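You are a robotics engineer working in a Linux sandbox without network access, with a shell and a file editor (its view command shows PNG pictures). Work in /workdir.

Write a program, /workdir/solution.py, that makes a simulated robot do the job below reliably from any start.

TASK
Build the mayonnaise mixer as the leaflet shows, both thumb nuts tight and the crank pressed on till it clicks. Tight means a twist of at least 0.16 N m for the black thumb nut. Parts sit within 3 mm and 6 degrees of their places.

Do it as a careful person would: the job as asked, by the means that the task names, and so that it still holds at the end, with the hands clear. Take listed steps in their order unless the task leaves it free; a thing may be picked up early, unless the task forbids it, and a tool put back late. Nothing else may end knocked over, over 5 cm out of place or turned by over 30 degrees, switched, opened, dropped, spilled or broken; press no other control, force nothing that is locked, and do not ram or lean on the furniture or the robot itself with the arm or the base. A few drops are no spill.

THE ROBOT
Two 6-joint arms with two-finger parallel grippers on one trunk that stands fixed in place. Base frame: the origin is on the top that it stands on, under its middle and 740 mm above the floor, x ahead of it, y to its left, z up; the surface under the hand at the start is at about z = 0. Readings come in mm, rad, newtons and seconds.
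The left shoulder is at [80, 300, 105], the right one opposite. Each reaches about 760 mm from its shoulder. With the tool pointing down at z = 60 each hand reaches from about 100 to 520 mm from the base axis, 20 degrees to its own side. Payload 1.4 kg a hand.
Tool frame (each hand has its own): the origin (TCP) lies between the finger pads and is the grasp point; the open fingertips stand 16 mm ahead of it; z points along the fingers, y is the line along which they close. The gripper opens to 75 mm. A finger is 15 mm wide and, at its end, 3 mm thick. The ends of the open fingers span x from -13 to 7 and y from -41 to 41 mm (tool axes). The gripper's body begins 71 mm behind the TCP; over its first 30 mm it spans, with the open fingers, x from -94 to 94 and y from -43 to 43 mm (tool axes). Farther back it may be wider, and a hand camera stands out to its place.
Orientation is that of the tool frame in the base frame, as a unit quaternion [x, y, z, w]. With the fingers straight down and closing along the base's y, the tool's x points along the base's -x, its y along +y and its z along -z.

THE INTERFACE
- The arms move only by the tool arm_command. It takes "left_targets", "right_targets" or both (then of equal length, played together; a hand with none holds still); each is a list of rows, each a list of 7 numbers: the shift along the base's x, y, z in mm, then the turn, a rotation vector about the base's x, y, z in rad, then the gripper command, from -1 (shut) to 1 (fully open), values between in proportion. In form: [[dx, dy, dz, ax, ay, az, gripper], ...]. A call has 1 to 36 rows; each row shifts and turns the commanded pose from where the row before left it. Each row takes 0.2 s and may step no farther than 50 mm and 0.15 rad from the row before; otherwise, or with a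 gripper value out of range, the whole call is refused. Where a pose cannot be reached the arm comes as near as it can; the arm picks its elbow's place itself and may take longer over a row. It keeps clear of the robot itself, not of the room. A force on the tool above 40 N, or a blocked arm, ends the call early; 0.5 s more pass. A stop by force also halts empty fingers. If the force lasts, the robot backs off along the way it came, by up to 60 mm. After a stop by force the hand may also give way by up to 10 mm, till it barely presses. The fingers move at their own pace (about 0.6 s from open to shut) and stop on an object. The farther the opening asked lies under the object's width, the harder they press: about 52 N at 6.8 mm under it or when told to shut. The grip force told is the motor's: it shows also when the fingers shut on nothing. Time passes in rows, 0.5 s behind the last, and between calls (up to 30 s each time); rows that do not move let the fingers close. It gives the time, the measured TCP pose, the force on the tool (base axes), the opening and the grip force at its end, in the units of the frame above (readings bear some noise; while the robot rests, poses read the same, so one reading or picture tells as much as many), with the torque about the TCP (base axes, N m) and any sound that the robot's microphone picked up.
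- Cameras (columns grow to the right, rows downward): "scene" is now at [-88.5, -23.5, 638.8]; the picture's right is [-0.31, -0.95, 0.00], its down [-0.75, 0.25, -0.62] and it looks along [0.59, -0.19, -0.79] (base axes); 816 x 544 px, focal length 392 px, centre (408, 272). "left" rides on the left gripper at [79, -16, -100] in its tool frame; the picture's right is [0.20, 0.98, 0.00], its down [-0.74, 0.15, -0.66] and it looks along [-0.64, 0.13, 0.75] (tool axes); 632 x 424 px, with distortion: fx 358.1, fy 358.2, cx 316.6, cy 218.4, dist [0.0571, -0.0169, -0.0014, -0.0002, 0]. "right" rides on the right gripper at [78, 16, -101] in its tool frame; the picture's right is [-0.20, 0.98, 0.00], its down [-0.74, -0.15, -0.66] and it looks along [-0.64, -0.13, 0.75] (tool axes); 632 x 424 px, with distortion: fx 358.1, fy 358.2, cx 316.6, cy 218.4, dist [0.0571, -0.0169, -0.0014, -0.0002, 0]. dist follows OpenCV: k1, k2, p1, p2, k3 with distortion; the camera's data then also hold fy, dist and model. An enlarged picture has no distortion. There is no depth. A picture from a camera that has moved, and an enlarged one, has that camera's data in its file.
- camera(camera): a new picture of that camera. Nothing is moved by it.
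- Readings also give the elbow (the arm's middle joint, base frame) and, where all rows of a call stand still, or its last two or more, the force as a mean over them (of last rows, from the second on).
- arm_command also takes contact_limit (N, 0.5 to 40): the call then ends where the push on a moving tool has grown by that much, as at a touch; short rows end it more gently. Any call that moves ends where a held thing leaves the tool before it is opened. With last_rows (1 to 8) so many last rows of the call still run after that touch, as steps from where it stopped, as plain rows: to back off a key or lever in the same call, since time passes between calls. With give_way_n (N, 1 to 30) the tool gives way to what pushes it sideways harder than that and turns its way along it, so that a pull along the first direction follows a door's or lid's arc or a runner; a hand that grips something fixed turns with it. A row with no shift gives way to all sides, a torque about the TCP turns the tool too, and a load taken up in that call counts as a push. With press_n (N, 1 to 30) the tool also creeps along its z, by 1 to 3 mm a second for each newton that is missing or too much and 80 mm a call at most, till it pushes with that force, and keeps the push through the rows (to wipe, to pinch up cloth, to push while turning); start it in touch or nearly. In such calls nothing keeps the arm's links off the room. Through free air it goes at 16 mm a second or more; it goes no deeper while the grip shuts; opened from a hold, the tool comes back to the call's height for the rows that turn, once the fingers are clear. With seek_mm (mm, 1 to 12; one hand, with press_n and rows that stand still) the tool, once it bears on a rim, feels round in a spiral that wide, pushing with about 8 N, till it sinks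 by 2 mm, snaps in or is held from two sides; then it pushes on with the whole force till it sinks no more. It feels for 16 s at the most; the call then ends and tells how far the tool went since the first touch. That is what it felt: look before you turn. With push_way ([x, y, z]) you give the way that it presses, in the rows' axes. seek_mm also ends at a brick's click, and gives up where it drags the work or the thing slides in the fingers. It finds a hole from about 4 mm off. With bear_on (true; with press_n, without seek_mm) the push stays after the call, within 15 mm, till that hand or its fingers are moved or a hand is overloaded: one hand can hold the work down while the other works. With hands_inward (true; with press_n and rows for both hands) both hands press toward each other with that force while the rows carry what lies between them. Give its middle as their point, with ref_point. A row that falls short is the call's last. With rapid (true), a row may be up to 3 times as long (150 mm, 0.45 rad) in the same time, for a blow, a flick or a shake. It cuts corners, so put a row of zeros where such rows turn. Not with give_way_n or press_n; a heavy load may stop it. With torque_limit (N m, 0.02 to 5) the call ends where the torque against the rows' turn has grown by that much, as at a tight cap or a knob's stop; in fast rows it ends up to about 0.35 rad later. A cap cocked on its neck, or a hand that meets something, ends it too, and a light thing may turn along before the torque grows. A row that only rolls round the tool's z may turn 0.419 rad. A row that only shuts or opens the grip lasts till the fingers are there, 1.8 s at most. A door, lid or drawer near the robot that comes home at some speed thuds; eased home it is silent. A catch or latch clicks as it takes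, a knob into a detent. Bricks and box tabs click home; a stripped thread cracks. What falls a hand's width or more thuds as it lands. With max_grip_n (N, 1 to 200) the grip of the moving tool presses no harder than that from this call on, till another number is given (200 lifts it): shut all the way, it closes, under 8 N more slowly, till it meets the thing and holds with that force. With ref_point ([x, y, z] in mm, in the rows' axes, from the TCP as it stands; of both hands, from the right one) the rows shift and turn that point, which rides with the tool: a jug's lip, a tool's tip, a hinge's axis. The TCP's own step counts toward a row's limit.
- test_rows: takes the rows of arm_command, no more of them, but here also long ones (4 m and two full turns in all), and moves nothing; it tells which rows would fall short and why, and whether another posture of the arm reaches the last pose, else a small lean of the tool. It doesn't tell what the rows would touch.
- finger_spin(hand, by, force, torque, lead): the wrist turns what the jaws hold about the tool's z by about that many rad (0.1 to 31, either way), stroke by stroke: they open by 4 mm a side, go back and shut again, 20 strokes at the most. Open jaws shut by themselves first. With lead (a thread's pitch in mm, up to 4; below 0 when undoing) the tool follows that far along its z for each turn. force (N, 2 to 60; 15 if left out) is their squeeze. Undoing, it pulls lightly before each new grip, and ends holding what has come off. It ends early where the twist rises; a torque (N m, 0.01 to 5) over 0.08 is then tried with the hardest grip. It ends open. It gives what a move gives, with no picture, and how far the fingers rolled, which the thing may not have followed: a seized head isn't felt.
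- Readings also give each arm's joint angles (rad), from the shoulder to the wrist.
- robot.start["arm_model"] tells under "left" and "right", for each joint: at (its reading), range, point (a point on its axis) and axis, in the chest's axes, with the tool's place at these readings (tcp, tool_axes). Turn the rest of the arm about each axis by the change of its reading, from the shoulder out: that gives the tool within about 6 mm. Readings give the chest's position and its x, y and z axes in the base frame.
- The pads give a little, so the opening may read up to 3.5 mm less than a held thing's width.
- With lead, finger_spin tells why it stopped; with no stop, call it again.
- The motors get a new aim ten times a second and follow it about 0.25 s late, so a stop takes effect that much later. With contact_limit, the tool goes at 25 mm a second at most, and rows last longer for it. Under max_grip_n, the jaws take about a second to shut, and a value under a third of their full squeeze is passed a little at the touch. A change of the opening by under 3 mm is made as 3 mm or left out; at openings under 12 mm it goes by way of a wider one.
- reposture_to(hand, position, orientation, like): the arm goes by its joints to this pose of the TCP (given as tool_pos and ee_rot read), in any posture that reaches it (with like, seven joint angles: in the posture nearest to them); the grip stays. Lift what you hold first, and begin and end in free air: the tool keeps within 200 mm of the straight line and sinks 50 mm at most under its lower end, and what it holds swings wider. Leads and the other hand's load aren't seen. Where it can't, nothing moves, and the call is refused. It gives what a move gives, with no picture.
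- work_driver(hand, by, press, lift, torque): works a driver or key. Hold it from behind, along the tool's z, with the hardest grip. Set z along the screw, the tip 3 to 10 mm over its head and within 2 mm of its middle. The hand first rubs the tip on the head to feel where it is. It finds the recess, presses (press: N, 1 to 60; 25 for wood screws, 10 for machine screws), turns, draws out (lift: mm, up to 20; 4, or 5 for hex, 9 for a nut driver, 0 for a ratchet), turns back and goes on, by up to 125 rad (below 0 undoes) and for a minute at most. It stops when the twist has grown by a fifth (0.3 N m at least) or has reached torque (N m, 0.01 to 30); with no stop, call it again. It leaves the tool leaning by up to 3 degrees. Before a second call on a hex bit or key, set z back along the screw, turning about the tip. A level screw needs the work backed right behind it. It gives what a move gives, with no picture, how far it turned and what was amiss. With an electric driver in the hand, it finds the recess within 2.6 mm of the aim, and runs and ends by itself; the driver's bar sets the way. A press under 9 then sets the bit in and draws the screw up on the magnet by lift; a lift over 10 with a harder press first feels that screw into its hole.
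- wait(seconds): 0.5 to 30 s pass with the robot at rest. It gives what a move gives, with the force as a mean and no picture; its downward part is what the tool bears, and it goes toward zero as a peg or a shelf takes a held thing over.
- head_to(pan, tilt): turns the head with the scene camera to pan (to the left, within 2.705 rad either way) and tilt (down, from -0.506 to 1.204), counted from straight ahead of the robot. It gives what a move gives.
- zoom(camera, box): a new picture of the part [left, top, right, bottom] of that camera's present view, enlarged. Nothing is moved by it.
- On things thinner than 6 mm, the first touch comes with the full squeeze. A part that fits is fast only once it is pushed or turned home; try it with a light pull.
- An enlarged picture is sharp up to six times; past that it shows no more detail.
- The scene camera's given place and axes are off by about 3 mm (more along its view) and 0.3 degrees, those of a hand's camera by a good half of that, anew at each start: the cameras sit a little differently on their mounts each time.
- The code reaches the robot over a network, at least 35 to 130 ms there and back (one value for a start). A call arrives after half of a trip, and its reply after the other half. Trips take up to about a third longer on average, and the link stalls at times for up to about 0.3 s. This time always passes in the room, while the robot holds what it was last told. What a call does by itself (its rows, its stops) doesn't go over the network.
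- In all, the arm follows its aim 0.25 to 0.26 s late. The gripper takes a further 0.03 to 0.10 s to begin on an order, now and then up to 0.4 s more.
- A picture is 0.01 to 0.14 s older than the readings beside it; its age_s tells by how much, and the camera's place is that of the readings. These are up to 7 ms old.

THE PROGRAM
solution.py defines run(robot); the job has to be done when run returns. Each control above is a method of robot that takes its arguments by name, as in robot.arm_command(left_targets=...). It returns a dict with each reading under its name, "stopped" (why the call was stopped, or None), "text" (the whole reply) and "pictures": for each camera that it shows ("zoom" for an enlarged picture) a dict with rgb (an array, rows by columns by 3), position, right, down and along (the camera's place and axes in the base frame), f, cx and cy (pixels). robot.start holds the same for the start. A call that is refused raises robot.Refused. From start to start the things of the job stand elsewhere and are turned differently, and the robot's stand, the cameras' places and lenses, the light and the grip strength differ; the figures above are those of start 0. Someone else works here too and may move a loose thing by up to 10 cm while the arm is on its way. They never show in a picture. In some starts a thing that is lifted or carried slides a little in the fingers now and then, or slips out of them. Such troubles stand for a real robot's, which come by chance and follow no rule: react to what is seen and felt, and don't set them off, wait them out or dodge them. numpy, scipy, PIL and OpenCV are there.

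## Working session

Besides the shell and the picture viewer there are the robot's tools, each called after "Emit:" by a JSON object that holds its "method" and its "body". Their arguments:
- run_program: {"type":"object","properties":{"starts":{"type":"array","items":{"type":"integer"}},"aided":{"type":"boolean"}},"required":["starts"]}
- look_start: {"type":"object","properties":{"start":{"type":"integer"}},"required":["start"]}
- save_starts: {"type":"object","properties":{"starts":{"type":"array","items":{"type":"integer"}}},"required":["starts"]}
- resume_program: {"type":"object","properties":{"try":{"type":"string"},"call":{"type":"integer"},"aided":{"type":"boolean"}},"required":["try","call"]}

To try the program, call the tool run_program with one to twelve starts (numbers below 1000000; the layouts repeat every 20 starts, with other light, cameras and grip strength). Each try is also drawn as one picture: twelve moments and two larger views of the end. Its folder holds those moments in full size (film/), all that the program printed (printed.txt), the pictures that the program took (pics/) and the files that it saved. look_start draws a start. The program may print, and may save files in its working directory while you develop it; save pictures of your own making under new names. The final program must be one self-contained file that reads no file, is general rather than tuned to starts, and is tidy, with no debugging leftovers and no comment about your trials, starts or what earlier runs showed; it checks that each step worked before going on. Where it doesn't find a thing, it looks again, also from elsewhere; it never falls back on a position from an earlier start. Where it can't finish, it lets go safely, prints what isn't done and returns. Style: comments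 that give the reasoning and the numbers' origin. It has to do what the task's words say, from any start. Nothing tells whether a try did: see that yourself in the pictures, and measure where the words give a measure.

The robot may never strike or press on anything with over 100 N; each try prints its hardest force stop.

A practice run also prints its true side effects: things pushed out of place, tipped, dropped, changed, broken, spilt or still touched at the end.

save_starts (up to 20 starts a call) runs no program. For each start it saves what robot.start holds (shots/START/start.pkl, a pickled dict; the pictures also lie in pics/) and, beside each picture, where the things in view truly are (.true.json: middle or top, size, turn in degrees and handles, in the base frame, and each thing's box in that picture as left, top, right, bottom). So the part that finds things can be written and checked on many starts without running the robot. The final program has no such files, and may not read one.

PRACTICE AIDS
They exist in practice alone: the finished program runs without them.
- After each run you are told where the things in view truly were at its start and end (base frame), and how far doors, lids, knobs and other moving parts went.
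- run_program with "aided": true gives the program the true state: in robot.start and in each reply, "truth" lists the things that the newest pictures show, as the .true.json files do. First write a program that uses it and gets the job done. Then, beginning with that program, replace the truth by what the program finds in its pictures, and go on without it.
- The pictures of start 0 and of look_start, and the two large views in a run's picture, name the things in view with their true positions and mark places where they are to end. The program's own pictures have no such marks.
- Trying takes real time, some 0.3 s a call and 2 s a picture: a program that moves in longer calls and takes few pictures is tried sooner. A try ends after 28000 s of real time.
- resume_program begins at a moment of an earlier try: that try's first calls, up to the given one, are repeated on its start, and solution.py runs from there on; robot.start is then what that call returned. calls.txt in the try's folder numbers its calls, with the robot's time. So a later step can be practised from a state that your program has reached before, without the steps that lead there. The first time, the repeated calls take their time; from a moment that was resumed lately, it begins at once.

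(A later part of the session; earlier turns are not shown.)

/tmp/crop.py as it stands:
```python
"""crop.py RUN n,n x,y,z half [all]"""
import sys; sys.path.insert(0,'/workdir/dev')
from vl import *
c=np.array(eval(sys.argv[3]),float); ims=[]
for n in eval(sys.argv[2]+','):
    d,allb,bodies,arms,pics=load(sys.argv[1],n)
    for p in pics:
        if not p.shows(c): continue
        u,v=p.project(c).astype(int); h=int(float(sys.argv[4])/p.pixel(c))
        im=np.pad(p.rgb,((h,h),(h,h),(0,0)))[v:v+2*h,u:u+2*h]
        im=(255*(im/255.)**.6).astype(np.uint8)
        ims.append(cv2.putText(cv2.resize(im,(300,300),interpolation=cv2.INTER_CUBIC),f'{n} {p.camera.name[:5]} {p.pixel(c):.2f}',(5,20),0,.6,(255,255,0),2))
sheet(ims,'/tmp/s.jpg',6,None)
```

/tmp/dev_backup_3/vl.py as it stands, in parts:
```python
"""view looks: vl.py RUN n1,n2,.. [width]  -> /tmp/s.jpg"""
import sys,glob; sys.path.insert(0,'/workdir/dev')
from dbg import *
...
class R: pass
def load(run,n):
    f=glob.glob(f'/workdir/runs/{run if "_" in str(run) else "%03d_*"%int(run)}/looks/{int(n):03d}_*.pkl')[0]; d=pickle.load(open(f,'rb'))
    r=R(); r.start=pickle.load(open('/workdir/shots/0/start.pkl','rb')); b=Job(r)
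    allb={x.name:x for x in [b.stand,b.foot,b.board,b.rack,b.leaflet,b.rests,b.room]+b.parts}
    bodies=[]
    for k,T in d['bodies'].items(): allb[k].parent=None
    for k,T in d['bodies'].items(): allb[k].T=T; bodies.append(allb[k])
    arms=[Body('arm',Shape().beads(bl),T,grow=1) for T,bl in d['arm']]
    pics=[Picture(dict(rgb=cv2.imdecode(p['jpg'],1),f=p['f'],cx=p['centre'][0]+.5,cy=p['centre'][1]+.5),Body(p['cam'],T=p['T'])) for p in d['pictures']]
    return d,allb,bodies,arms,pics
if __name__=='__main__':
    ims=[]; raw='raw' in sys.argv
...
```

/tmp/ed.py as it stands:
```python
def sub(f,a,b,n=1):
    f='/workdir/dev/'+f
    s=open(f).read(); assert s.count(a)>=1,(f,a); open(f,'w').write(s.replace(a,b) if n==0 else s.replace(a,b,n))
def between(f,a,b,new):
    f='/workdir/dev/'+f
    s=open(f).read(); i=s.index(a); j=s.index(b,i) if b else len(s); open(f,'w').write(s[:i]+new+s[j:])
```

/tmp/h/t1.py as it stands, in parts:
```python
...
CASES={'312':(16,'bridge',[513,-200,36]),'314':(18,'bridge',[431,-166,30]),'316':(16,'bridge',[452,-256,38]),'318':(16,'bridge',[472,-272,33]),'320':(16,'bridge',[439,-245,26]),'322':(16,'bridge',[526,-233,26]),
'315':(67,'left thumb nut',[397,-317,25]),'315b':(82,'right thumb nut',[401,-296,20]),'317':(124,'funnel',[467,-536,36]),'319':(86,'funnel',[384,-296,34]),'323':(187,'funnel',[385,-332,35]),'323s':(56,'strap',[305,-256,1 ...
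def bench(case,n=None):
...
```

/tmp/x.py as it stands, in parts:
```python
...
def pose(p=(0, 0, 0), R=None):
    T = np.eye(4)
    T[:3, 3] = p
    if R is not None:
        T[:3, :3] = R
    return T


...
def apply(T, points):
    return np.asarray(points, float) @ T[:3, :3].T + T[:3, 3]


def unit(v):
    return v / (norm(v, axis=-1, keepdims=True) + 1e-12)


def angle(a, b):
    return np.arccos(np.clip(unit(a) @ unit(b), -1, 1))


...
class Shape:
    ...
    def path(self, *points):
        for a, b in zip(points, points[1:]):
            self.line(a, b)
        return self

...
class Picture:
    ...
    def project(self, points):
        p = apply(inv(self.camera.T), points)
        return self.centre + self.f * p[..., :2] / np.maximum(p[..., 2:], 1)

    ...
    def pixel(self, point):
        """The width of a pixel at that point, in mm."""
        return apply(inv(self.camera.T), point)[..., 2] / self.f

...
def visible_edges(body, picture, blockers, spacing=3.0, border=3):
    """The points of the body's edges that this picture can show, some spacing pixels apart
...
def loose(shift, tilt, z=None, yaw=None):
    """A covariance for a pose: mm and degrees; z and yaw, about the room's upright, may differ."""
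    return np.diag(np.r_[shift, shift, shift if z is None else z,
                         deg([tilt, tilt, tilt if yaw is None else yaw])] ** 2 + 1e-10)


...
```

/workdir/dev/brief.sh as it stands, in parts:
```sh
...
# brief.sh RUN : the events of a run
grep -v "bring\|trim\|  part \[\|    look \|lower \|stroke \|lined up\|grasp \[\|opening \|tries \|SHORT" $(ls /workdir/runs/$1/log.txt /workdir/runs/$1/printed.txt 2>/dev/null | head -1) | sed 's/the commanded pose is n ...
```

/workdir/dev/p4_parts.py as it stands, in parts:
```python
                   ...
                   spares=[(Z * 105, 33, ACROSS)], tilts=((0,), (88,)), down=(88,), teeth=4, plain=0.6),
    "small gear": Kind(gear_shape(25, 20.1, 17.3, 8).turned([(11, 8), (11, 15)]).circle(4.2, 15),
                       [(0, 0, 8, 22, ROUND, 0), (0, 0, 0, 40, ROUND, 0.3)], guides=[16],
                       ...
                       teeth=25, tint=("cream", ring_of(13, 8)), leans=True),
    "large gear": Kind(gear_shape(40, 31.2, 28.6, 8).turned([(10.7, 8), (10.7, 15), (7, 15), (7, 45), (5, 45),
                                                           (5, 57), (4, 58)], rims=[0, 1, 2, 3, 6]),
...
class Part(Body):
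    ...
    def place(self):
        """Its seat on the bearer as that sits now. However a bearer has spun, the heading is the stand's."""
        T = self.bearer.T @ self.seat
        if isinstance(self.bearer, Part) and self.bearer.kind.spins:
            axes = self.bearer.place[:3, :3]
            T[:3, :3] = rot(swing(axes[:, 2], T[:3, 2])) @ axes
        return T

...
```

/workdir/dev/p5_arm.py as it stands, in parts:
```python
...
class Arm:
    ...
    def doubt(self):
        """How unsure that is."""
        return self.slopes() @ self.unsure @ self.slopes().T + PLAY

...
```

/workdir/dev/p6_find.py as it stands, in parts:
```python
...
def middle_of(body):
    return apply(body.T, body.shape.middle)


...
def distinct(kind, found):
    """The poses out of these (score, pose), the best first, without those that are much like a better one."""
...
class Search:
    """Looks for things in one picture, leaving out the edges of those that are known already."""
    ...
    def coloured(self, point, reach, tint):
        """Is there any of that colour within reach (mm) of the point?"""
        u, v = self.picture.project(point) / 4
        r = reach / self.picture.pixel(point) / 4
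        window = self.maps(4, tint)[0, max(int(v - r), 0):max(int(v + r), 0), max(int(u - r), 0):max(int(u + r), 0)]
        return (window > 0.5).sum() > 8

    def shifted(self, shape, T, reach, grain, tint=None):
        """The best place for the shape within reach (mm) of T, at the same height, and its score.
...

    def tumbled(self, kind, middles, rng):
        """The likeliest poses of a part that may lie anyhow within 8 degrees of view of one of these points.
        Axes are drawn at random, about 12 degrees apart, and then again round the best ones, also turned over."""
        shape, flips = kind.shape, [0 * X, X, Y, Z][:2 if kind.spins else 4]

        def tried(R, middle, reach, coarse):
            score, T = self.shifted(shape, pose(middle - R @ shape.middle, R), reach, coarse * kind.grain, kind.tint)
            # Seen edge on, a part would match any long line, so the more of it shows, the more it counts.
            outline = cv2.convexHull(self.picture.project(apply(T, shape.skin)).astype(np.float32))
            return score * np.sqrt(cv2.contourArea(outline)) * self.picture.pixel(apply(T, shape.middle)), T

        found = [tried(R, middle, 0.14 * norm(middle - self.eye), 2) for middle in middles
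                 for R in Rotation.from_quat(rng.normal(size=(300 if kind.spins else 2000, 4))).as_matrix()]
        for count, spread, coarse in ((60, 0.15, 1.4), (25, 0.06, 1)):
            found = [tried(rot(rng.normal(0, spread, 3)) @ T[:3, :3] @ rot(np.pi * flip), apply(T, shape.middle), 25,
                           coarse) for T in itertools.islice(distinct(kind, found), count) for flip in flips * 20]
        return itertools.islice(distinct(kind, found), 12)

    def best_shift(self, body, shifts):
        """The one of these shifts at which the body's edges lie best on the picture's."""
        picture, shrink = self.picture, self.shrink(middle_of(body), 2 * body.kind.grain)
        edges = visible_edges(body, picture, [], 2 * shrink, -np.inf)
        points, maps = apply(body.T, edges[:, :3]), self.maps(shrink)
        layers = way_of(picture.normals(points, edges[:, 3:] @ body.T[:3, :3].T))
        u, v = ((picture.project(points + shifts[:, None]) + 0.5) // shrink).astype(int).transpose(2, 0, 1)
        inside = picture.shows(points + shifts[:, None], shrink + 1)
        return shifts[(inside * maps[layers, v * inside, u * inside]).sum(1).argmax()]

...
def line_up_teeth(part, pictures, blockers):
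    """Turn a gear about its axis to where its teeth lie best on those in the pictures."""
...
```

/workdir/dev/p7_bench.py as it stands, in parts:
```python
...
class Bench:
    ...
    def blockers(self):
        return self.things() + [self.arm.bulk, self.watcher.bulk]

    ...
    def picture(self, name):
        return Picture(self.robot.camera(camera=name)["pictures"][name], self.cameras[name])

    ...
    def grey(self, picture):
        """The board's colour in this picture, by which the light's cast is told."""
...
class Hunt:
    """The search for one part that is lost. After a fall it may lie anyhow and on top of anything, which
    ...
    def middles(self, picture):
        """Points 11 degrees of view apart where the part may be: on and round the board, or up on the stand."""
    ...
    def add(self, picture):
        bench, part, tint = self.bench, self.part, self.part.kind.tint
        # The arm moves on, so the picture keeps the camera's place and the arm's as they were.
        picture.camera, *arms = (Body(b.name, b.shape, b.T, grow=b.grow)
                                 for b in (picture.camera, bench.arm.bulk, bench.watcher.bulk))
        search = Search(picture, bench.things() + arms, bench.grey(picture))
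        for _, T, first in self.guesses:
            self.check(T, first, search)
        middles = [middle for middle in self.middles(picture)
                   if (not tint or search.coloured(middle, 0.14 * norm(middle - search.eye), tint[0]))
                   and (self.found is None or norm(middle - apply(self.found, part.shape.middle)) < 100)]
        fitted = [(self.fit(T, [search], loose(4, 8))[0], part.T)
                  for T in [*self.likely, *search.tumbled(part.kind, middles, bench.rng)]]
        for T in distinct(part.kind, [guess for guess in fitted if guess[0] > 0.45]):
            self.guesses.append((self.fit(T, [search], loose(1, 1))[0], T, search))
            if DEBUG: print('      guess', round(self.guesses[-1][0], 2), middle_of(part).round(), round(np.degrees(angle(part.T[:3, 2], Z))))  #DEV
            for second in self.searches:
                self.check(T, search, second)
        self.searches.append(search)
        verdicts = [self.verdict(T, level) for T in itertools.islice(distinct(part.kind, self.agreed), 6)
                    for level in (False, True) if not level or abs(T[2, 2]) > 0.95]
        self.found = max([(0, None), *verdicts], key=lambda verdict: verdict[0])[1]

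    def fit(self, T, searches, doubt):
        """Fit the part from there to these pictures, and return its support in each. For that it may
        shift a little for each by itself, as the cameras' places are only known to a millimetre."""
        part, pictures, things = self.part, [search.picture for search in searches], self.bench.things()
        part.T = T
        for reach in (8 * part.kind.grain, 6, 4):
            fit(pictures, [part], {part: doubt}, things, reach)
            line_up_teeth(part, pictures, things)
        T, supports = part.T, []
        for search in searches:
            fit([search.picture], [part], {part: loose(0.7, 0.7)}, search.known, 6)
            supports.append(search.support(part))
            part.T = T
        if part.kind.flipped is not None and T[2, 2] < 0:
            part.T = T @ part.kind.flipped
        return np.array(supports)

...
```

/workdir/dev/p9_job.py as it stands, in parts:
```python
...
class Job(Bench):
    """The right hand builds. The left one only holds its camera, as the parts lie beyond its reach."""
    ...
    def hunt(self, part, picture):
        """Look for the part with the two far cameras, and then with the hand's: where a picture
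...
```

```bash
cd /tmp/h; cat t1.py | head -40; cat > t4.py <<'E'
"""replay hunts: t4.py RUN[:k] ... [d] [v]"""
import sys,os,re,time,io,contextlib; sys.path.insert(0,'/workdir/dev')
from vl import *
import p7_bench
p7_bench.DEBUG='d' in sys.argv
TN={'jar':'mixer jar','bridge':'mixer bridge','strap':'gear strap','funnel':'oil funnel','drip pin':'drip pin','crank':'mixer crank','thumb nut':'black thumb nut','small gear':'small gear','large gear':'large gear','beater':'wire beater'}
def hunts(run):
    d='/workdir/runs/'+run; files=sorted(os.path.basename(f) for f in glob.glob(d+'/looks/*'))
    lefts=[int(f[:3]) for f in files if 'search_left' in f]; out=[]; call=0
    for l in open(d+'/log.txt'):
        m=re.match(r'== .* call (\d+)',l)
        if m: call=int(m.group(1))
        m=re.match(r'   hunt ([a-z ]+) (\d+)',l)
        if m:
            n=lefts[len(out)]; ns=[n-1,n]+[n+2*i+2 for i in range(int(m.group(2))-2)]; out.append((m.group(1),ns,call))
    return out
def replay(run,name,ns,call,most=7):
    d,allb,bodies,arms,pics=load(run,ns[0]); r=R(); r.start=pickle.load(open('/workdir/shots/0/start.pkl','rb')); b=Job(r)
    for x in (b.board,b.stand,b.leaflet): x.T=d['bodies'][x.name]
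    b.fixtures=[b.stand,b.foot,b.board,b.rack,b.leaflet,b.rests,b.room]; likely=[]
    for p in b.parts:
        if p.name in d['bodies']: p.T=d['bodies'][p.name]; p.known=True
    part=next(p for p in b.parts if p.name==name); likely=[part.T]*part.known+[part.place@up(part.kind.catch)]; part.known=False
    truth=pickle.load(open(f'/workdir/runs/{run}/truth.pkl','rb'))
    ts={tuple(t['centre']):t.get('tilt') for k in range(call+4,call+4+3*len(ns)+22) for t in truth.get(k,[]) if t['name']==TN[re.sub('left |right ','',name)]}
    print('==',run,name,ns,ts,flush=True); hunt=Hunt(b,part,likely); t=time.time()
    for k in ns[:most]:
        d,allb,bodies,arms,pics=load(run,k); b.arm.bulk,b.watcher.bulk=arms
        with contextlib.redirect_stdout(sys.stdout if 'v' in sys.argv or 'd' in sys.argv else io.StringIO()): hunt.add(pics[0])
        if hunt.found is not None: part.T=hunt.found; print('  picture',k,'%.0fs'%(time.time()-t),middle_of(part).round(),round(np.degrees(angle(part.T[:3,2],Z))),flush=True)
    if hunt.found is None: print('  none %.0fs'%(time.time()-t),[(round(s,2),apply(T,part.shape.middle).round().tolist()) for s,T,_ in sorted(hunt.guesses,key=lambda g:-g[0])[:4]])
if __name__=='__main__':
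  for a in [a for a in sys.argv[1:] if len(a)>1]:
    run,_,k=a.partition(':'); H=hunts(run)
    for i in (eval(k+',') if k else range(len(H))): replay(run,*H[i],most=10)
E
cd /workdir; export OMP_NUM_THREADS=1; timeout 570 python /tmp/h/t4.py 034_start314 034_start313:0 v > /tmp/m_a.txt 2>&1 & timeout 570 python /tmp/h/t4.py 034_start315:3,1 v > /tmp/m_b.txt 2>&1; wait; cut -c1-200 /tmp/m_a.txt /tmp/m_b.txt
```

```text
import sys; sys.path.insert(0,'/workdir/dev')
from vl import *
import time
CASES={'312':(16,'bridge',[513,-200,36]),'314':(18,'bridge',[431,-166,30]),'316':(16,'bridge',[452,-256,38]),'318':(16,'bridge',[472,-272,33]),'320':(16,'bridge',[439,-245,26]),'322':(16,'bridge',[526,-233,26]),
'315':(67,'left thumb nut',[397,-317,25]),'315b':(82,'right thumb nut',[401,-296,20]),'317':(124,'funnel',[467,-536,36]),'319':(86,'funnel',[384,-296,34]),'323':(187,'funnel',[385,-332,35]),'323s':(56,'strap',[305,-256,171]),'319s':(56,'strap',[383,-230,15]),'321':(111,'drip pin',[307,-233,36])}
def bench(case,n=None):
    d,allb,bodies,arms,pics=load('033_start'+case[:3],n or CASES[case][0])
    r=R(); r.start=pickle.load(open('/workdir/shots/0/start.pkl','rb')); b=Job(r)
    for x in (b.board,b.stand,b.leaflet): x.T=d['bodies'][x.name]
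    b.fixtures=[b.stand,b.foot,b.board,b.rack,b.leaflet,b.rests,b.room]; b.blockers=lambda:b.things()+arms
    for p in b.parts:
        if p.name in d['bodies']: p.T=d['bodies'][p.name]; p.known=True
    part=next(p for p in b.parts if p.name==CASES[case][1]); part.known=False
    return b,part,pics[0],arms
def apart(kind,A,B):
    turned=angle(A[:3,2],B[:3,2]) if kind.spins else norm(step_to(A,B)[3:])
    return np.hypot(norm(apply(A,kind.shape.middle)-apply(B,kind.shape.middle)),30*turned)
def best_of(kind,found,n,gap=12):
    out=[]
    for _,T in sorted(found,key=lambda i:-i[0]):
        if all(apart(kind,T,o)>gap for o in out):
            out.append(T)
            if len(out)==n: break
    return out
def tumbled(s,kind,centres,reach,rng):
    shape=kind.shape; grain=np.clip(shape.radius/38,1,3)
    def tried(R,middle,reach,grain): return s.shifted(shape,pose(middle-R@shape.middle,R),reach,grain,kind.tint)
    found=[tried(R,c,reach,2*grain) for c in centres for R in Rotation.random(400 if kind.spins else 2000,rng).as_matrix()]
    for spread,coarse,n in ((0.15,1.4,30),(0.06,1,15)):
        found=[tried(rot(rng.normal(0,spread,3))@T[:3,:3],apply(T,shape.middle),10,coarse*grain) for T in best_of(kind,found,n) for _ in range(25)]
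    return found
if __name__=='__main__':
  ims=[]
  for case in sys.argv[1:]:
    b,part,pic,arms=bench(case); s=Search(pic,b.blockers(),b.stand.T[:3,3],b.grey(pic)); t=time.time(); rng=np.random.default_rng(0)
    true=np.array(CASES[case][2],float)
    found=tumbled(s,part.kind,[np.r_[true[:2]+[40,-30],max(true[2]-10,30)]],100,rng); t1=time.time()-t
    res=[]
    for T in best_of(part.kind,found,8):
        part.T=T
== 034_start314 jar [6, 7] {(384.0, -201.0, 85.0): 8}
      verdict 822 [1.33 1.  ] [660, 674] [ 388. -202.   86.] 8 deep -0.6
      verdict 0 [0.69 0.44] [534, 544] [ 393. -206.   74.] 1 deep 3.4
      verdict 528 [1.11 0.8 ] [639, 684] [ 389. -202.   86.] 172 deep -0.2
      verdict 0 [0.54 0.36] [393, 441] [ 392. -208.   73.] 179 deep 4.1
  picture 7 29s [ 388. -202.   86.] 8
== 034_start314 bridge [17, 18, 20, 22, 24] {(337.0, -250.0, 148.0): 6}
      verdict 350 [0.78 0.69 0.23 0.72] [790, 579, 108, 528] [ 361. -253.  126.] 174 deep 0.4
      verdict 0 [0.2  0.3  0.11 0.27] [724, 600, 210, 801] [ 361. -252.   39.] 178 deep 3.5
  picture 24 401s [ 361. -253.  126.] 174
== 034_start313 bridge [10, 11] {(488.0, -217.0, 26.0): 0}
== 034_start315 left thumb nut [110, 111, 113, 115, 117, 119, 121, 123, 125, 127, 129, 131, 133, 135, 137, 139, 141] {(272.0, -604.0, 12.0): 56, (305.0, -160.0, 182.0): 180}
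      verdict 142 [0.98 0.91] [200, 151] [ 305. -161.  183.] 180 deep 0
      verdict 0 [0.12 0.14] [87, 102] [ 305. -161.   31.] 180 deep 1.0
  picture 111 27s [ 305. -161.  183.] 180
      verdict 142 [0.98 0.91] [200, 151] [ 305. -161.  183.] 180 deep 0
      verdict 0 [0.12 0.14] [87, 102] [ 305. -161.   31.] 180 deep 1.0
  picture 113 27s [ 305. -161.  183.] 180
      verdict 142 [0.98 0.91] [200, 151] [ 305. -161.  183.] 180 deep 0
      verdict 0 [0.12 0.14] [87, 102] [ 305. -161.   31.] 180 deep 1.0
  picture 115 28s [ 305. -161.  183.] 180
      verdict 142 [0.98 0.91] [200, 151] [ 305. -161.  183.] 180 deep 0
      verdict 0 [0.12 0.14] [87, 102] [ 305. -161.   31.] 180 deep 1.0
  picture 117 28s [ 305. -161.  183.] 180
      verdict 142 [0.98 0.91] [200, 151] [ 305. -161.  183.] 180 deep 0
      verdict 0 [0.12 0.14] [87, 102] [ 305. -161.   31.] 180 deep 1.0
  picture 119 28s [ 305. -161.  183.] 180
      verdict 142 [0.98 0.91] [200, 151] [ 305. -161.  183.] 180 deep 0
      verdict 0 [0.12 0.14] [87, 102] [ 305. -161.   31.] 180 deep 1.0
  picture 121 29s [ 305. -161.  183.] 180
      verdict 142 [0.98 0.91] [200, 151] [ 305. -161.  183.] 180 deep 0
      verdict 0 [0.12 0.14] [87, 102] [ 305. -161.   31.] 180 deep 1.0
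  picture 123 34s [ 305. -161.  183.] 180
      verdict 142 [0.98 0.91] [200, 151] [ 305. -161.  183.] 180 deep 0
      verdict 0 [0.12 0.14] [87, 102] [ 305. -161.   31.] 180 deep 1.0
  picture 125 34s [ 305. -161.  183.] 180
      verdict 142 [0.98 0.91] [200, 151] [ 305. -161.  183.] 180 deep 0
      verdict 0 [0.12 0.14] [87, 102] [ 305. -161.   31.] 180 deep 1.0
  picture 127 35s [ 305. -161.  183.] 180
== 034_start315 strap [58, 59, 61] {(397.0, -255.0, 20.0): 160}
      verdict 399 [0.34 0.92 1.04] [95, 348, 556] [ 397. -256.   20.] 20 deep 0.6
      verdict 250 [0.35 0.76 0.87] [96, 352, 557] [ 397. -256.   20.] 20 deep 0.6
  picture 61 168s [ 397. -256.   20.] 20
```

```bash
cd /tmp/h; cat > t5.py <<'E'
from t4 import *
def bench(run,n,name):
    d,allb,bodies,arms,pics=load(run,n); r=R(); r.start=pickle.load(open('/workdir/shots/0/start.pkl','rb')); b=Job(r)
    for x in (b.board,b.stand,b.leaflet): x.T=d['bodies'][x.name]
    b.fixtures=[b.stand,b.foot,b.board,b.rack,b.leaflet,b.rests,b.room]
    for p in b.parts:
        if p.name in d['bodies']: p.T=d['bodies'][p.name]; p.known=True
    part=next(p for p in b.parts if p.name==name); part.known=False; b.arm.bulk,b.watcher.bulk=arms
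    return b,part,pics[0]
if __name__=='__main__':
    b,part,pic=bench('034_start314',17,'bridge'); s=Search(pic,b.blockers(),b.grey(pic)); h=Hunt(b,part,[])
    print([m.round().tolist() for m in h.middles(pic) if s.coloured(m,.14*norm(m-s.eye),'green')])
    k=part.kind
    for tilt in (-6,0,6):
      for ty in (-6,0,6):
        R_=rot(Z*deg(-95))@rot(X*deg(tilt))@rot(Y*deg(ty)); T=pose(np.array([337,-250,148])-R_@part.shape.middle,R_)
        sc=[round(float(s.shifted(k.shape,T,25,c*k.grain,k.tint)[0]),3) for c in (2,1.4,1)]
        T=s.shifted(k.shape,T,25,k.grain,k.tint)[1]
        print(tilt,ty,sc,h.fit(T,[s],loose(4,8)),middle_of(part).round(),round(np.degrees(angle(part.T[:3,2],Z))))
    t=time.time()
    for T in s.tumbled(k,[m for m in h.middles(pic) if s.coloured(m,.14*norm(m-s.eye),'green')],b.rng):
        print(apply(T,k.shape.middle).round(),round(np.degrees(angle(T[:3,2],Z))),round(float(s.shifted(k.shape,T,5,k.grain,k.tint)[0]),3),h.fit(T,[s],loose(4,8)),round(time.time()-t))
E
cd /workdir; OMP_NUM_THREADS=1 python /tmp/h/t5.py
```

```text
[[785.0, -124.0, 30.0], [533.0, -57.0, 30.0], [708.0, -282.0, 30.0], [468.0, -189.0, 30.0], [297.0, -123.0, 30.0], [169.0, -73.0, 30.0], [631.0, -441.0, 30.0], [404.0, -321.0, 30.0], [243.0, -236.0, 30.0], [121.0, -172.0, 30.0], [554.0, -599.0, 30.0], [340.0, -453.0, 30.0], [188.0, -349.0, 30.0], [405.0, -172.0, 100.0], [253.0, -113.0, 100.0], [348.0, -289.0, 100.0], [292.0, -405.0, 100.0], [342.0, -154.0, 170.0], [292.0, -256.0, 170.0], [243.0, -358.0, 170.0]]
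-6 -6 [0.132, 0.17, 0.194] [1.124] [ 341. -250.  148.] 6
-6 0 [0.147, 0.198, 0.227] [1.124] [ 341. -250.  148.] 6
-6 6 [0.09, 0.136, 0.149] [1.124] [ 341. -250.  148.] 6
0 -6 [0.126, 0.171, 0.216] [1.124] [ 341. -250.  148.] 6
0 0 [0.144, 0.194, 0.249] [1.123] [ 341. -250.  148.] 6
0 6 [0.105, 0.122, 0.14] [1.124] [ 341. -250.  148.] 6
6 -6 [0.108, 0.171, 0.222] [1.123] [ 341. -250.  148.] 6
6 0 [0.136, 0.185, 0.209] [1.124] [ 341. -250.  148.] 6
6 6 [0.105, 0.115, 0.126] [1.124] [ 341. -250.  148.] 6
[ 255. -247.   30.] 64 0.249 [0.282] 72
[ 368. -265.  100.] 84 0.196 [0.441] 72
[ 255. -241.   30.] 68 0.211 [0.383] 73
[ 255. -263.   30.] 63 0.274 [0.33] 73
[ 407. -274.  100.] 96 0.175 [0.246] 73
[ 344. -247.  170.] 91 0.186 [0.306] 73
[ 253. -236.   30.] 63 0.249 [0.313] 73
[ 255. -225.   30.] 63 0.235 [0.355] 73
[ 259. -259.   30.] 63 0.198 [0.354] 73
[ 256. -249.   30.] 65 0.217 [0.359] 74
[ 322. -243.  170.] 89 0.142 [0.262] 74
[ 253. -224.   30.] 66 0.191 [0.277] 74
```

```bash
cd /tmp; cat > /tmp/e2.py <<'E'
from ed import *
between('p6_find.py','''    def tumbled(self, kind, middles, rng):''','''    def best_shift(''','''    def tumbled(self, kind, middle, rng):
        """The likeliest poses of a part that may lie anyhow within 8 degrees of view of this point.
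        Axes are drawn at random, and then again round the best ones, also turned over."""
        shape, flips = kind.shape, [0 * X, X, Y, Z][:2 if kind.spins else 4]

        def tried(R, middle, reach, coarse):
            score, T = self.shifted(shape, pose(middle - R @ shape.middle, R), reach, coarse * kind.grain, kind.tint)
            # Seen edge on, a part would match any long line, so the more of it shows, the more it counts.
            outline = cv2.convexHull(self.picture.project(apply(T, shape.skin)).astype(np.float32))
            return score * np.sqrt(cv2.contourArea(outline)) * self.picture.pixel(apply(T, shape.middle)), T

        # Mostly a part lies about level, on one face or the other, and a long one hardly ever stands on end.
        axes = [rot(Z * yaw) @ rot(Y * rng.normal(0, 0.12 if shape.bar else 0.4))
                @ rot(X * rng.choice([0, np.pi, *rng.uniform(-np.pi, np.pi, 3)]))
                for yaw in rng.uniform(-np.pi, np.pi, 250 if kind.spins else 1200)]
        found = [tried(R, middle, 0.14 * norm(middle - self.eye), 2) for R in axes]
        for T in itertools.islice(distinct(kind, found), 4):
            for flip in flips:
                yield max((tried(rot(rng.normal(0, 0.1, 3)) @ T[:3, :3] @ rot(np.pi * flip), apply(T, shape.middle),
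                                 25, 1.2) for _ in range(12)), key=lambda item: item[0])

''')
sub('p7_bench.py','''        fitted = [(self.fit(T, [search], loose(4, 8))[0], part.T)
                  for T in [*self.likely, *search.tumbled(part.kind, middles, bench.rng)]]
        for T in distinct(part.kind, [guess for guess in fitted if guess[0] > 0.45]):
''','''        drawn = [item for middle in middles for item in search.tumbled(part.kind, middle, bench.rng)]
        fitted = [(self.fit(T, [search], loose(4, 8))[0], part.T)
                  for T in [*self.likely, *itertools.islice(distinct(part.kind, drawn), 80)]]
        for T in itertools.islice(distinct(part.kind, [guess for guess in fitted if guess[0] > 0.5]), 8):
''')
E
python e2.py; cd /workdir; export OMP_NUM_THREADS=1; timeout 570 python /tmp/h/t4.py 034_start314:1 034_start312:1  v > /tmp/m_a.txt 2>&1 & timeout 570 python /tmp/h/t4.py 034_start315:2,4 v > /tmp/m_b.txt 2>&1; wait; cut -c1-200 /tmp/m_a.txt /tmp/m_b.txt
```

```text
== 034_start314 bridge [17, 18, 20, 22, 24] {(337.0, -250.0, 148.0): 6}
      verdict 1176 [1.13 1.1 ] [1201, 864] [ 341. -250.  148.] 6 deep -0.3
      verdict 0 [0.2 0.2] [1070, 921] [ 339. -251.   38.] 1 deep 2.7
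  picture 18 105s [ 341. -250.  148.] 6
      verdict 1144 [1.12 1.09 0.16] [1192, 858, 104] [ 341. -251.  148.] 6 deep 0.3
      verdict 0 [0.18 0.27 0.16] [1083, 931, 351] [ 340. -251.   38.] 1 deep 2.2
  picture 20 106s [ 341. -251.  148.] 6
      verdict 1144 [1.12 1.09 0.16] [1192, 858, 104] [ 341. -251.  148.] 6 deep 0.3
      verdict 0 [0.18 0.27 0.16] [1083, 931, 351] [ 340. -251.   38.] 1 deep 2.2
  picture 22 107s [ 341. -251.  148.] 6
      verdict 1581 [1.12 1.09 0.17 1.03] [1196, 863, 104, 895] [ 341. -251.  148.] 6 deep 0.3
      verdict 0 [0.19 0.24 0.17 0.24] [1057, 917, 349, 1228] [ 339. -253.   38.] 1 deep 2.6
      verdict 349 [0.78 0.69 0.23 0.72] [790, 579, 108, 528] [ 361. -253.  126.] 174 deep 0.4
      verdict 0 [0.2  0.3  0.11 0.27] [720, 600, 207, 798] [ 361. -252.   39.] 178 deep 3.5
  picture 24 181s [ 341. -251.  148.] 6
== 034_start312 bridge [19, 20, 22] {(540.0, -235.0, 23.0): 169}
      verdict 652 [1.15 0.41 1.08] [665, 139, 652] [ 538. -234.   22.] 169 deep 3.8
      verdict 0 [0.64 0.17 0.71] [664, 146, 795] [ 534. -233.   25.] 177 deep 2.9
  picture 22 161s [ 538. -234.   22.] 169
== 034_start315 left thumb nut [79, 80, 82, 84, 86, 88, 90, 92, 94, 96] {(272.0, -604.0, 12.0): 57, (425.0, -249.0, 20.0): 180}
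      verdict 90 [0.91 0.96] [121, 150] [ 425. -252.   17.] 178 deep 3.3
      verdict 141 [0.89 1.  ] [149, 178] [ 425. -251.   20.] 179 deep 0.3
  picture 82 45s [ 425. -251.   20.] 179
      verdict 147 [0.91 0.96 0.98] [124, 148, 148] [ 425. -251.   17.] 178 deep 3.2
      verdict 228 [0.92 0.99 1.03] [151, 173, 171] [ 425. -251.   20.] 179 deep 0.4
  picture 84 53s [ 425. -251.   20.] 179
      verdict 147 [0.91 0.96 0.98] [124, 148, 148] [ 425. -251.   17.] 178 deep 3.2
      verdict 228 [0.92 0.99 1.03] [151, 173, 171] [ 425. -251.   20.] 179 deep 0.4
  picture 86 54s [ 425. -251.   20.] 179
      verdict 147 [0.91 0.96 0.98] [124, 148, 148] [ 425. -251.   17.] 178 deep 3.2
      verdict 228 [0.92 0.99 1.03] [151, 173, 171] [ 425. -251.   20.] 179 deep 0.4
  picture 88 55s [ 425. -251.   20.] 179
      verdict 147 [0.91 0.96 0.98] [124, 148, 148] [ 425. -251.   17.] 178 deep 3.2
      verdict 228 [0.92 0.99 1.03] [151, 173, 171] [ 425. -251.   20.] 179 deep 0.4
  picture 90 58s [ 425. -251.   20.] 179
      verdict 147 [0.91 0.96 0.98] [124, 148, 148] [ 425. -251.   17.] 178 deep 3.2
      verdict 228 [0.92 0.99 1.03] [151, 173, 171] [ 425. -251.   20.] 179 deep 0.4
  picture 92 58s [ 425. -251.   20.] 179
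      verdict 147 [0.91 0.96 0.98] [124, 148, 148] [ 425. -251.   17.] 178 deep 3.2
      verdict 228 [0.92 0.99 1.03] [151, 173, 171] [ 425. -251.   20.] 179 deep 0.4
  picture 94 59s [ 425. -251.   20.] 179
      verdict 220 [0.88 0.96 0.98 1.05] [123, 148, 149, 154] [ 425. -251.   17.] 179 deep 2.8
      verdict 237 [0.89 0.94 0.97 1.05] [123, 149, 149, 154] [ 425. -251.   17.] 179 deep 2.7
      verdict 0 [0.56 0.74 0.76 0.83] [81, 83, 84, 86] [ 425. -251.   13.] 4 deep 6.0
      verdict 136 [0.47 0.87 0.91 0.94] [120, 116, 115, 119] [ 426. -250.   20.] 1 deep -0.1
      verdict 0 [0.59 0.69 0.69 0.73] [88, 110, 113, 121] [ 425. -249.   16.] 35 deep 5.9
  picture 96 66s [ 425. -251.   17.] 179
== 034_start315 right thumb nut [145, 146, 148, 150, 152] {(342.0, -516.0, 20.0): 180, (305.0, -160.0, 182.0): 180}
      verdict 124 [0.97 0.89] [200, 149] [ 305. -161.  183.] 179 deep 2.5
      verdict 0 [0.05 0.18] [69, 90] [ 306. -162.   31.] 180 deep 1.1
  picture 146 30s [ 305. -161.  183.] 179
      verdict 124 [0.97 0.89] [200, 149] [ 305. -161.  183.] 179 deep 2.5
      verdict 0 [0.05 0.18] [69, 90] [ 306. -162.   31.] 180 deep 1.1
  picture 148 31s [ 305. -161.  183.] 179
      verdict 124 [0.97 0.89] [200, 149] [ 305. -161.  183.] 179 deep 2.5
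      verdict 0 [0.05 0.18] [69, 90] [ 306. -162.   31.] 180 deep 1.1
  picture 150 31s [ 305. -161.  183.] 179
      verdict 124 [0.97 0.89] [200, 149] [ 305. -161.  183.] 179 deep 2.5
      verdict 0 [0.05 0.18] [69, 90] [ 306. -162.   31.] 180 deep 1.1
  picture 152 32s [ 305. -161.  183.] 179
```

```bash
cd /tmp; cat > /tmp/e3.py <<'E'
from ed import *
sub('p7_bench.py','''            fit(pictures, [part], {part: doubt}, things, reach)
            line_up_teeth(part, pictures, things)
        T, supports''','''            fit(pictures, [part], {part: doubt}, things, reach, {part: T})
            line_up_teeth(part, pictures, things)
        T, supports''')
E
python e3.py; cd /workdir; grep -E "^[a-z ]+: " runs/034_start313/log.txt | head -3; export OMP_NUM_THREADS=1; timeout 570 python /tmp/h/t4.py 034_start313:1  v > /tmp/m_a.txt 2>&1 & timeout 570 python /tmp/h/t4.py 034_start315:0,5,6,7,8 034_start313:4,5,6  > /tmp/m_b.txt 2>&1; wait; cut -c1-200 /tmp/m_a.txt /tmp/m_b.txt
```

```text
bridge: the bridge isn't where it was
strap: the right arm was stopped: dropped
strap: the strap isn't to be found
== 034_start313 strap [56, 57, 59, 61, 63, 65, 67, 69, 71, 73, 75, 77, 79] {(399.0, -254.0, 20.0): 22}
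  none 481s [(np.float64(0.66), [258.0, -116.0, 31.0]), (np.float64(0.64), [554.0, -182.0, 29.0]), (np.float64(0.62), [565.0, -365.0, 32.0]), (np.float64(0.61), [345.0, -239.0, 28.0])]
== 034_start315 left small gear [34, 35] {(144.0, -368.0, 7.0): 0, (264.0, -541.0, 19.0): 0, (144.0, -367.0, 8.0): 2}
  picture 35 52s [ 143. -369.    8.] 0
== 034_start315 crank [164, 165] {(446.0, -320.0, 23.0): 89}
  picture 165 50s [ 445. -321.   22.] 90
== 034_start315 funnel [186, 187, 189, 191, 193, 195] {(392.0, -294.0, 35.0): 58}
  picture 195 107s [ 393. -297.   36.] 59
== 034_start315 drip pin [211, 212, 214] {(428.0, -372.0, 19.0): 86}
  none 14s [(np.float64(0.92), [433.0, -358.0, 31.0]), (np.float64(0.71), [428.0, -369.0, 28.0]), (np.float64(0.68), [438.0, -367.0, 30.0]), (np.float64(0.67), [583.0, -374.0, 31.0])]
Traceback (most recent call last):
  File "/tmp/h/t4.py", line 35, in <module>
    for i in (eval(k+',') if k else range(len(H))): replay(run,*H[i],most=10)
                                                                ~^^^
IndexError: list index out of range
```

```bash
cd /workdir; export OMP_NUM_THREADS=1; cat > /tmp/h/t6.py <<'E'
from t5 import *
for n in (57,59,61,65):
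    b,part,pic=bench('034_start313',n,'strap'); s=Search(pic,b.blockers(),b.grey(pic)); h=Hunt(b,part,[]); k=part.kind
    best=[]
    for tilt in (-22,22):
      for yaw in (-87,-83,93,97):
        R_=rot(Z*deg(yaw))@rot(X*deg(tilt)); T=pose(np.array([399,-254,20])-R_@part.shape.middle,R_)
        sc=[round(float(s.shifted(k.shape,T,25,c*k.grain,k.tint)[0]),3) for c in (2,1.2)]
        T=s.shifted(k.shape,T,15,k.grain,k.tint)[1]
        best.append((h.fit(T,[s],loose(4,8))[0].round(2),tilt,yaw,sc,middle_of(part).round().tolist(),round(np.degrees(angle(part.T[:3,2],Z))),round(len(visible_edges(part,pic,s.known))/len(visible_edges(part,pic,[],border=-np.inf)),2)))
    print(n,*sorted(best)[::-1][:3],sep='\n   ')
E
python /tmp/h/t6.py > /tmp/m_a.txt 2>&1 & python /tmp/h/t4.py 034_start315:8 d > /tmp/m_b.txt 2>&1; wait;  cut -c1-200 /tmp/m_a.txt /tmp/m_b.txt; python /tmp/crop.py 034_start315 211,212,214 428,-372,19 60;  cp /tmp/s.jpg /tmp/s1.jpg; python /tmp/crop.py 034_start313 56,57,59,61,65 399,-254,20 120; python -c "
import cv2,numpy as np
a,b=cv2.imread('/tmp/s1.jpg'),cv2.imread('/tmp/s.jpg'); w=max(a.shape[1],b.shape[1]); cv2.imwrite('/tmp/s.jpg',np.vstack([np.pad(x,((0,0),(0,w-x.shape[1]),(0,0))) for x in (a,b)]))"
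```

```text
57
   (np.float64(0.98), 22, -87, [0.217, 0.247], [394.0, -252.0, 20.0], 21, 1.0)
   (np.float64(0.82), -22, 93, [0.182, 0.201], [394.0, -249.0, 21.0], 21, 1.0)
   (np.float64(0.44), -22, 97, [0.084, 0.16], [401.0, -249.0, 18.0], 24, 0.99)
59
   (np.float64(0.26), 22, -87, [0.113, 0.07], [420.0, -251.0, 21.0], 22, 0.6)
   (np.float64(0.25), -22, 97, [0.099, 0.067], [400.0, -235.0, 23.0], 22, 0.41)
   (np.float64(0.25), -22, 93, [0.131, 0.086], [397.0, -234.0, 21.0], 22, 0.39)
61
   (np.float64(1.0), 22, -83, [0.125, 0.132], [395.0, -251.0, 22.0], 22, 0.55)
   (np.float64(0.99), 22, -87, [0.119, 0.209], [395.0, -251.0, 22.0], 22, 0.55)
   (np.float64(0.94), -22, 97, [0.134, 0.139], [394.0, -251.0, 19.0], 21, 0.49)
65
   (np.float64(0.7), 22, -87, [0.121, 0.166], [394.0, -250.0, 21.0], 20, 0.45)
   (np.float64(0.69), 22, -83, [0.136, 0.15], [394.0, -250.0, 20.0], 20, 0.46)
   (np.float64(0.6), -22, 93, [0.113, 0.137], [394.0, -250.0, 22.0], 20, 0.53)
Traceback (most recent call last):
  File "/tmp/h/t4.py", line 35, in <module>
    for i in (eval(k+',') if k else range(len(H))): replay(run,*H[i],most=10)
                                                                ~^^^
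IndexError: list index out of range
```

View /tmp/s.jpg

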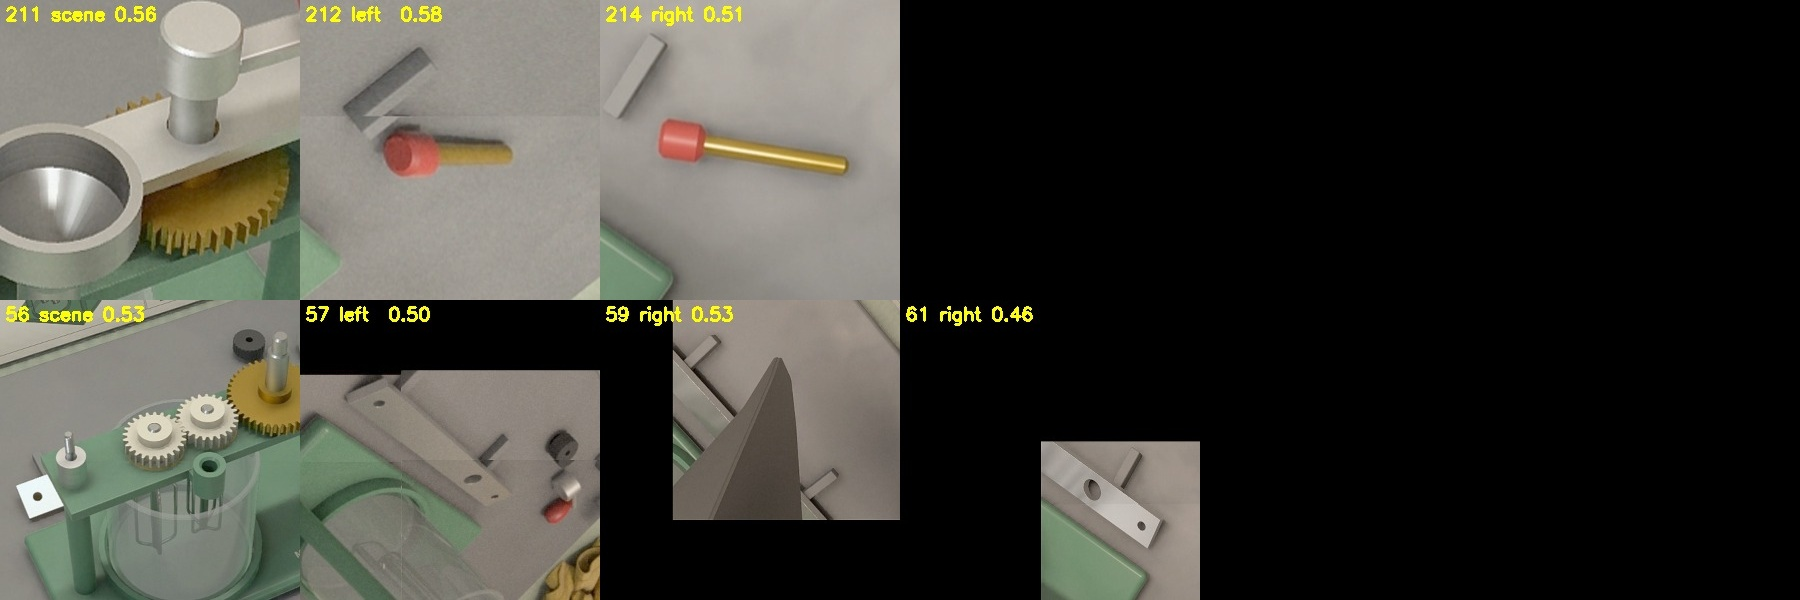

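```bash
cd /workdir; export OMP_NUM_THREADS=1; cat > /tmp/h/t7.py <<'E'
from t5 import *
import p6_find
def tumbled(self, kind, middle, rng, n1, keep, n2, mm, coarse=2):
    shape, flips = kind.shape, [0 * X, X, Y, Z][:2 if kind.spins else 4]
    def tried(R, middle, reach, coarse):
        score, T = self.shifted(shape, pose(middle - R @ shape.middle, R), reach, coarse * kind.grain, kind.tint)
        outline = cv2.convexHull(self.picture.project(apply(T, shape.skin)).astype(np.float32))
        return score * np.sqrt(cv2.contourArea(outline)) * self.picture.pixel(apply(T, shape.middle)), T
    spread=mm/np.array([norm(np.cross(shape.skin-shape.middle,a),axis=1).max() for a in (X,Y,Z)])
    axes = [rot(Z * yaw) @ rot(Y * rng.normal(0, 0.08 if shape.bar else 0.4)) @ rot(X * rng.choice([0, np.pi, *rng.uniform(-np.pi, np.pi, 3)])) for yaw in rng.uniform(-np.pi, np.pi, n1)]
    found = [tried(R, middle, 0.14 * norm(middle - self.eye), coarse) for R in axes]
    for T in itertools.islice(distinct(kind, found), keep):
        best=0,T
        for i in range(n2):
            best=max(best,tried(best[1][:3,:3]@rot(rng.normal(0,spread)),apply(best[1],shape.middle),20,1.3),key=lambda i:i[0])
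        for flip in flips:
            yield tried(best[1][:3,:3]@rot(np.pi*flip),apply(best[1],shape.middle),25,1.3)
C=[('034_start313',57,'strap',(394,-252,20)),('034_start313',61,'strap',(394,-252,20)),('034_start314',17,'bridge',(341,-250,148)),('034_start314',18,'bridge',(341,-250,148)),('034_start312',19,'bridge',(538,-234,22)),('034_start315',59,'strap',(397,-256,20))]
for run,n,name,true in [C[i] for i in eval(sys.argv[1])]:
    b,part,pic=bench(run,n,name); s=Search(pic,b.blockers(),b.grey(pic)); h=Hunt(b,part,[]); k=part.kind; true=np.array(true,float)
    ms=h.middles(pic); ms=sorted(ms,key=lambda m:angle(m-s.eye,true-s.eye)+abs(m[2]-true[2])/1000)[:2]
    print(run,n,name,len(h.middles(pic)),np.round(ms).tolist())
    for cfg in ((1200,4,12,5),(600,8,25,5),(600,8,25,5,3)):
        res=[]; t=time.time()
        for seed in range(4):
            rng=np.random.default_rng(seed); dr=[x for m in ms for x in tumbled(s,k,m,rng,*cfg)]
            near=[(i,T) for i,T in enumerate(distinct(k,dr)) if angle(apply(T,k.shape.middle)-s.eye,true-s.eye)<.06][:8]
            res.append(max([(round(float(h.fit(T,[s],loose(4,8))[0]),2),i) for i,T in near],default=0))
        print('  ',cfg,res,round(time.time()-t),flush=True)
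E
python /tmp/h/t7.py 0,2,4 > /tmp/m_a.txt 2>&1 & python /tmp/h/t7.py 1,3,5 > /tmp/m_b.txt 2>&1; wait;  cut -c1-200 /tmp/m_a.txt /tmp/m_b.txt
```

```text
034_start313 57 strap 18 [[426.0, -241.0, 30.0], [369.0, -141.0, 30.0]]
   (1200, 4, 12, 5) [(0.41, 25), (0.42, 17), (0.42, 9), (0.43, 11)] 9
   (600, 8, 25, 5) [(0.46, 15), (0.42, 11), (0.47, 6), (0.47, 11)] 7
   (600, 8, 25, 5, 3) [(0.46, 15), (0.42, 11), (0.47, 6), (0.47, 11)] 7
034_start314 17 bridge 37 [[292.0, -256.0, 170.0], [348.0, -289.0, 100.0]]
   (1200, 4, 12, 5) [(0.61, 0), (0.6, 1), (0.6, 1), (0.6, 4)] 20
   (600, 8, 25, 5) [(0.63, 0), (0.66, 0), (0.6, 7), (0.64, 0)] 14
   (600, 8, 25, 5, 3) [(0.63, 0), (0.66, 0), (0.6, 7), (0.64, 0)] 14
034_start312 19 bridge 39 [[467.0, -188.0, 30.0], [708.0, -281.0, 30.0]]
   (1200, 4, 12, 5) [(1.14, 2), (1.15, 0), (1.18, 1), (1.14, 1)] 20
   (600, 8, 25, 5) [(1.16, 0), (1.14, 0), (1.15, 0), (1.16, 2)] 16
   (600, 8, 25, 5, 3) [(1.15, 0), (1.15, 2), (1.17, 6), (1.17, 0)] 14
034_start313 61 strap 44 [[396.0, -282.0, 30.0], [356.0, -304.0, 30.0]]
   (1200, 4, 12, 5) [0, (0.98, 1), (0.84, 12), (0.36, 4)] 8
   (600, 8, 25, 5) [(0.97, 0), (0.25, 2), (0.55, 0), (0.83, 7)] 6
   (600, 8, 25, 5, 3) [(0.97, 0), (0.25, 2), (0.55, 0), (0.83, 7)] 6
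034_start314 18 bridge 17 [[314.0, -173.0, 170.0], [263.0, -365.0, 100.0]]
   (1200, 4, 12, 5) [(0.39, 22), (0.35, 20), 0, (0.43, 15)] 17
   (600, 8, 25, 5) [(0.3, 57), (0.6, 0), (0.6, 1), (0.5, 19)] 14
   (600, 8, 25, 5, 3) [(0.58, 7), (0.6, 6), (0.42, 0), (0.59, 4)] 14
034_start315 59 strap 17 [[426.0, -198.0, 30.0], [350.0, -353.0, 30.0]]
   (1200, 4, 12, 5) [(0.4, 24), (0.42, 10), (0.48, 12), (0.39, 7)] 9
   (600, 8, 25, 5) [(0.45, 1), (0.46, 10), (0.54, 11), (0.54, 1)] 7
   (600, 8, 25, 5, 3) [(0.48, 2), (0.4, 12), (0.54, 11), (0.54, 4)] 7
```

```bash
cd /workdir; export OMP_NUM_THREADS=1; python - <<'E'
s=open('/tmp/h/t7.py').read()
s=s.replace("h.fit(T,[s],loose(4,8))","h.fit(T,[s],doubt(T))").replace("C=[(","def doubt(T):\n    r=np.r_[unit(apply(T,k.shape.middle)-s.eye)*40,0,0,0]; return loose(8,12)+np.outer(r,r)\nC=[(").replace("((1200,4,12,5),(600,8,25,5),(600,8,25,5,3))","((1200,4,12,5),(600,8,25,5),(1000,10,25,6))")
open('/tmp/h/t7.py','w').write(s)
E
python /tmp/h/t7.py 0,2,4 > /tmp/m_a.txt 2>&1 & python /tmp/h/t7.py 1,3,5 > /tmp/m_b.txt 2>&1; wait;  cut -c1-200 /tmp/m_a.txt /tmp/m_b.txt
```

```text
034_start313 57 strap 18 [[426.0, -241.0, 30.0], [369.0, -141.0, 30.0]]
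   (1200, 4, 12, 5) [(0.41, 16), (0.38, 2), (0.42, 9), (0.41, 11)] 10
   (600, 8, 25, 5) [(0.43, 2), (0.41, 11), (0.49, 6), (0.45, 4)] 7
   (1000, 10, 25, 6) [(0.43, 14), (0.42, 1), (0.42, 30), (0.44, 8)] 9
034_start314 17 bridge 37 [[292.0, -256.0, 170.0], [348.0, -289.0, 100.0]]
   (1200, 4, 12, 5) [(1.12, 0), (1.13, 0), (1.13, 5), (1.13, 6)] 21
   (600, 8, 25, 5) [(1.13, 0), (1.12, 0), (1.13, 5), (1.13, 8)] 15
   (1000, 10, 25, 6) [(1.12, 7), (1.13, 7), (1.12, 0), (1.13, 0)] 23
034_start312 19 bridge 39 [[467.0, -188.0, 30.0], [708.0, -281.0, 30.0]]
   (1200, 4, 12, 5) [(1.18, 2), (1.18, 0), (1.18, 1), (1.17, 1)] 20
   (600, 8, 25, 5) [(1.18, 0), (1.19, 0), (1.18, 0), (1.18, 2)] 15
   (1000, 10, 25, 6) [(1.18, 3), (1.17, 0), (1.18, 2), (1.18, 3)] 21
034_start313 61 strap 44 [[396.0, -282.0, 30.0], [356.0, -304.0, 30.0]]
   (1200, 4, 12, 5) [0, (0.99, 16), (0.42, 12), (0.35, 4)] 8
   (600, 8, 25, 5) [(0.53, 1), (0.27, 2), (0.45, 2), (0.77, 1)] 6
   (1000, 10, 25, 6) [(1.0, 0), (1.0, 2), (0.63, 3), (0.99, 3)] 9
034_start314 18 bridge 17 [[314.0, -173.0, 170.0], [263.0, -365.0, 100.0]]
   (1200, 4, 12, 5) [(0.37, 22), (0.41, 20), 0, (0.43, 15)] 15
   (600, 8, 25, 5) [(0.31, 57), (1.13, 2), (0.8, 0), (0.61, 15)] 13
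   (1000, 10, 25, 6) [(0.44, 17), (1.13, 1), (1.12, 0), (1.13, 4)] 18
034_start315 59 strap 17 [[426.0, -198.0, 30.0], [350.0, -353.0, 30.0]]
   (1200, 4, 12, 5) [(0.39, 24), (0.52, 9), (0.41, 0), (0.41, 7)] 10
   (600, 8, 25, 5) [(0.47, 20), (0.92, 15), (0.48, 11), (0.5, 10)] 8
   (1000, 10, 25, 6) [(0.38, 15), (0.74, 11), (0.92, 13), (0.62, 11)] 10
```

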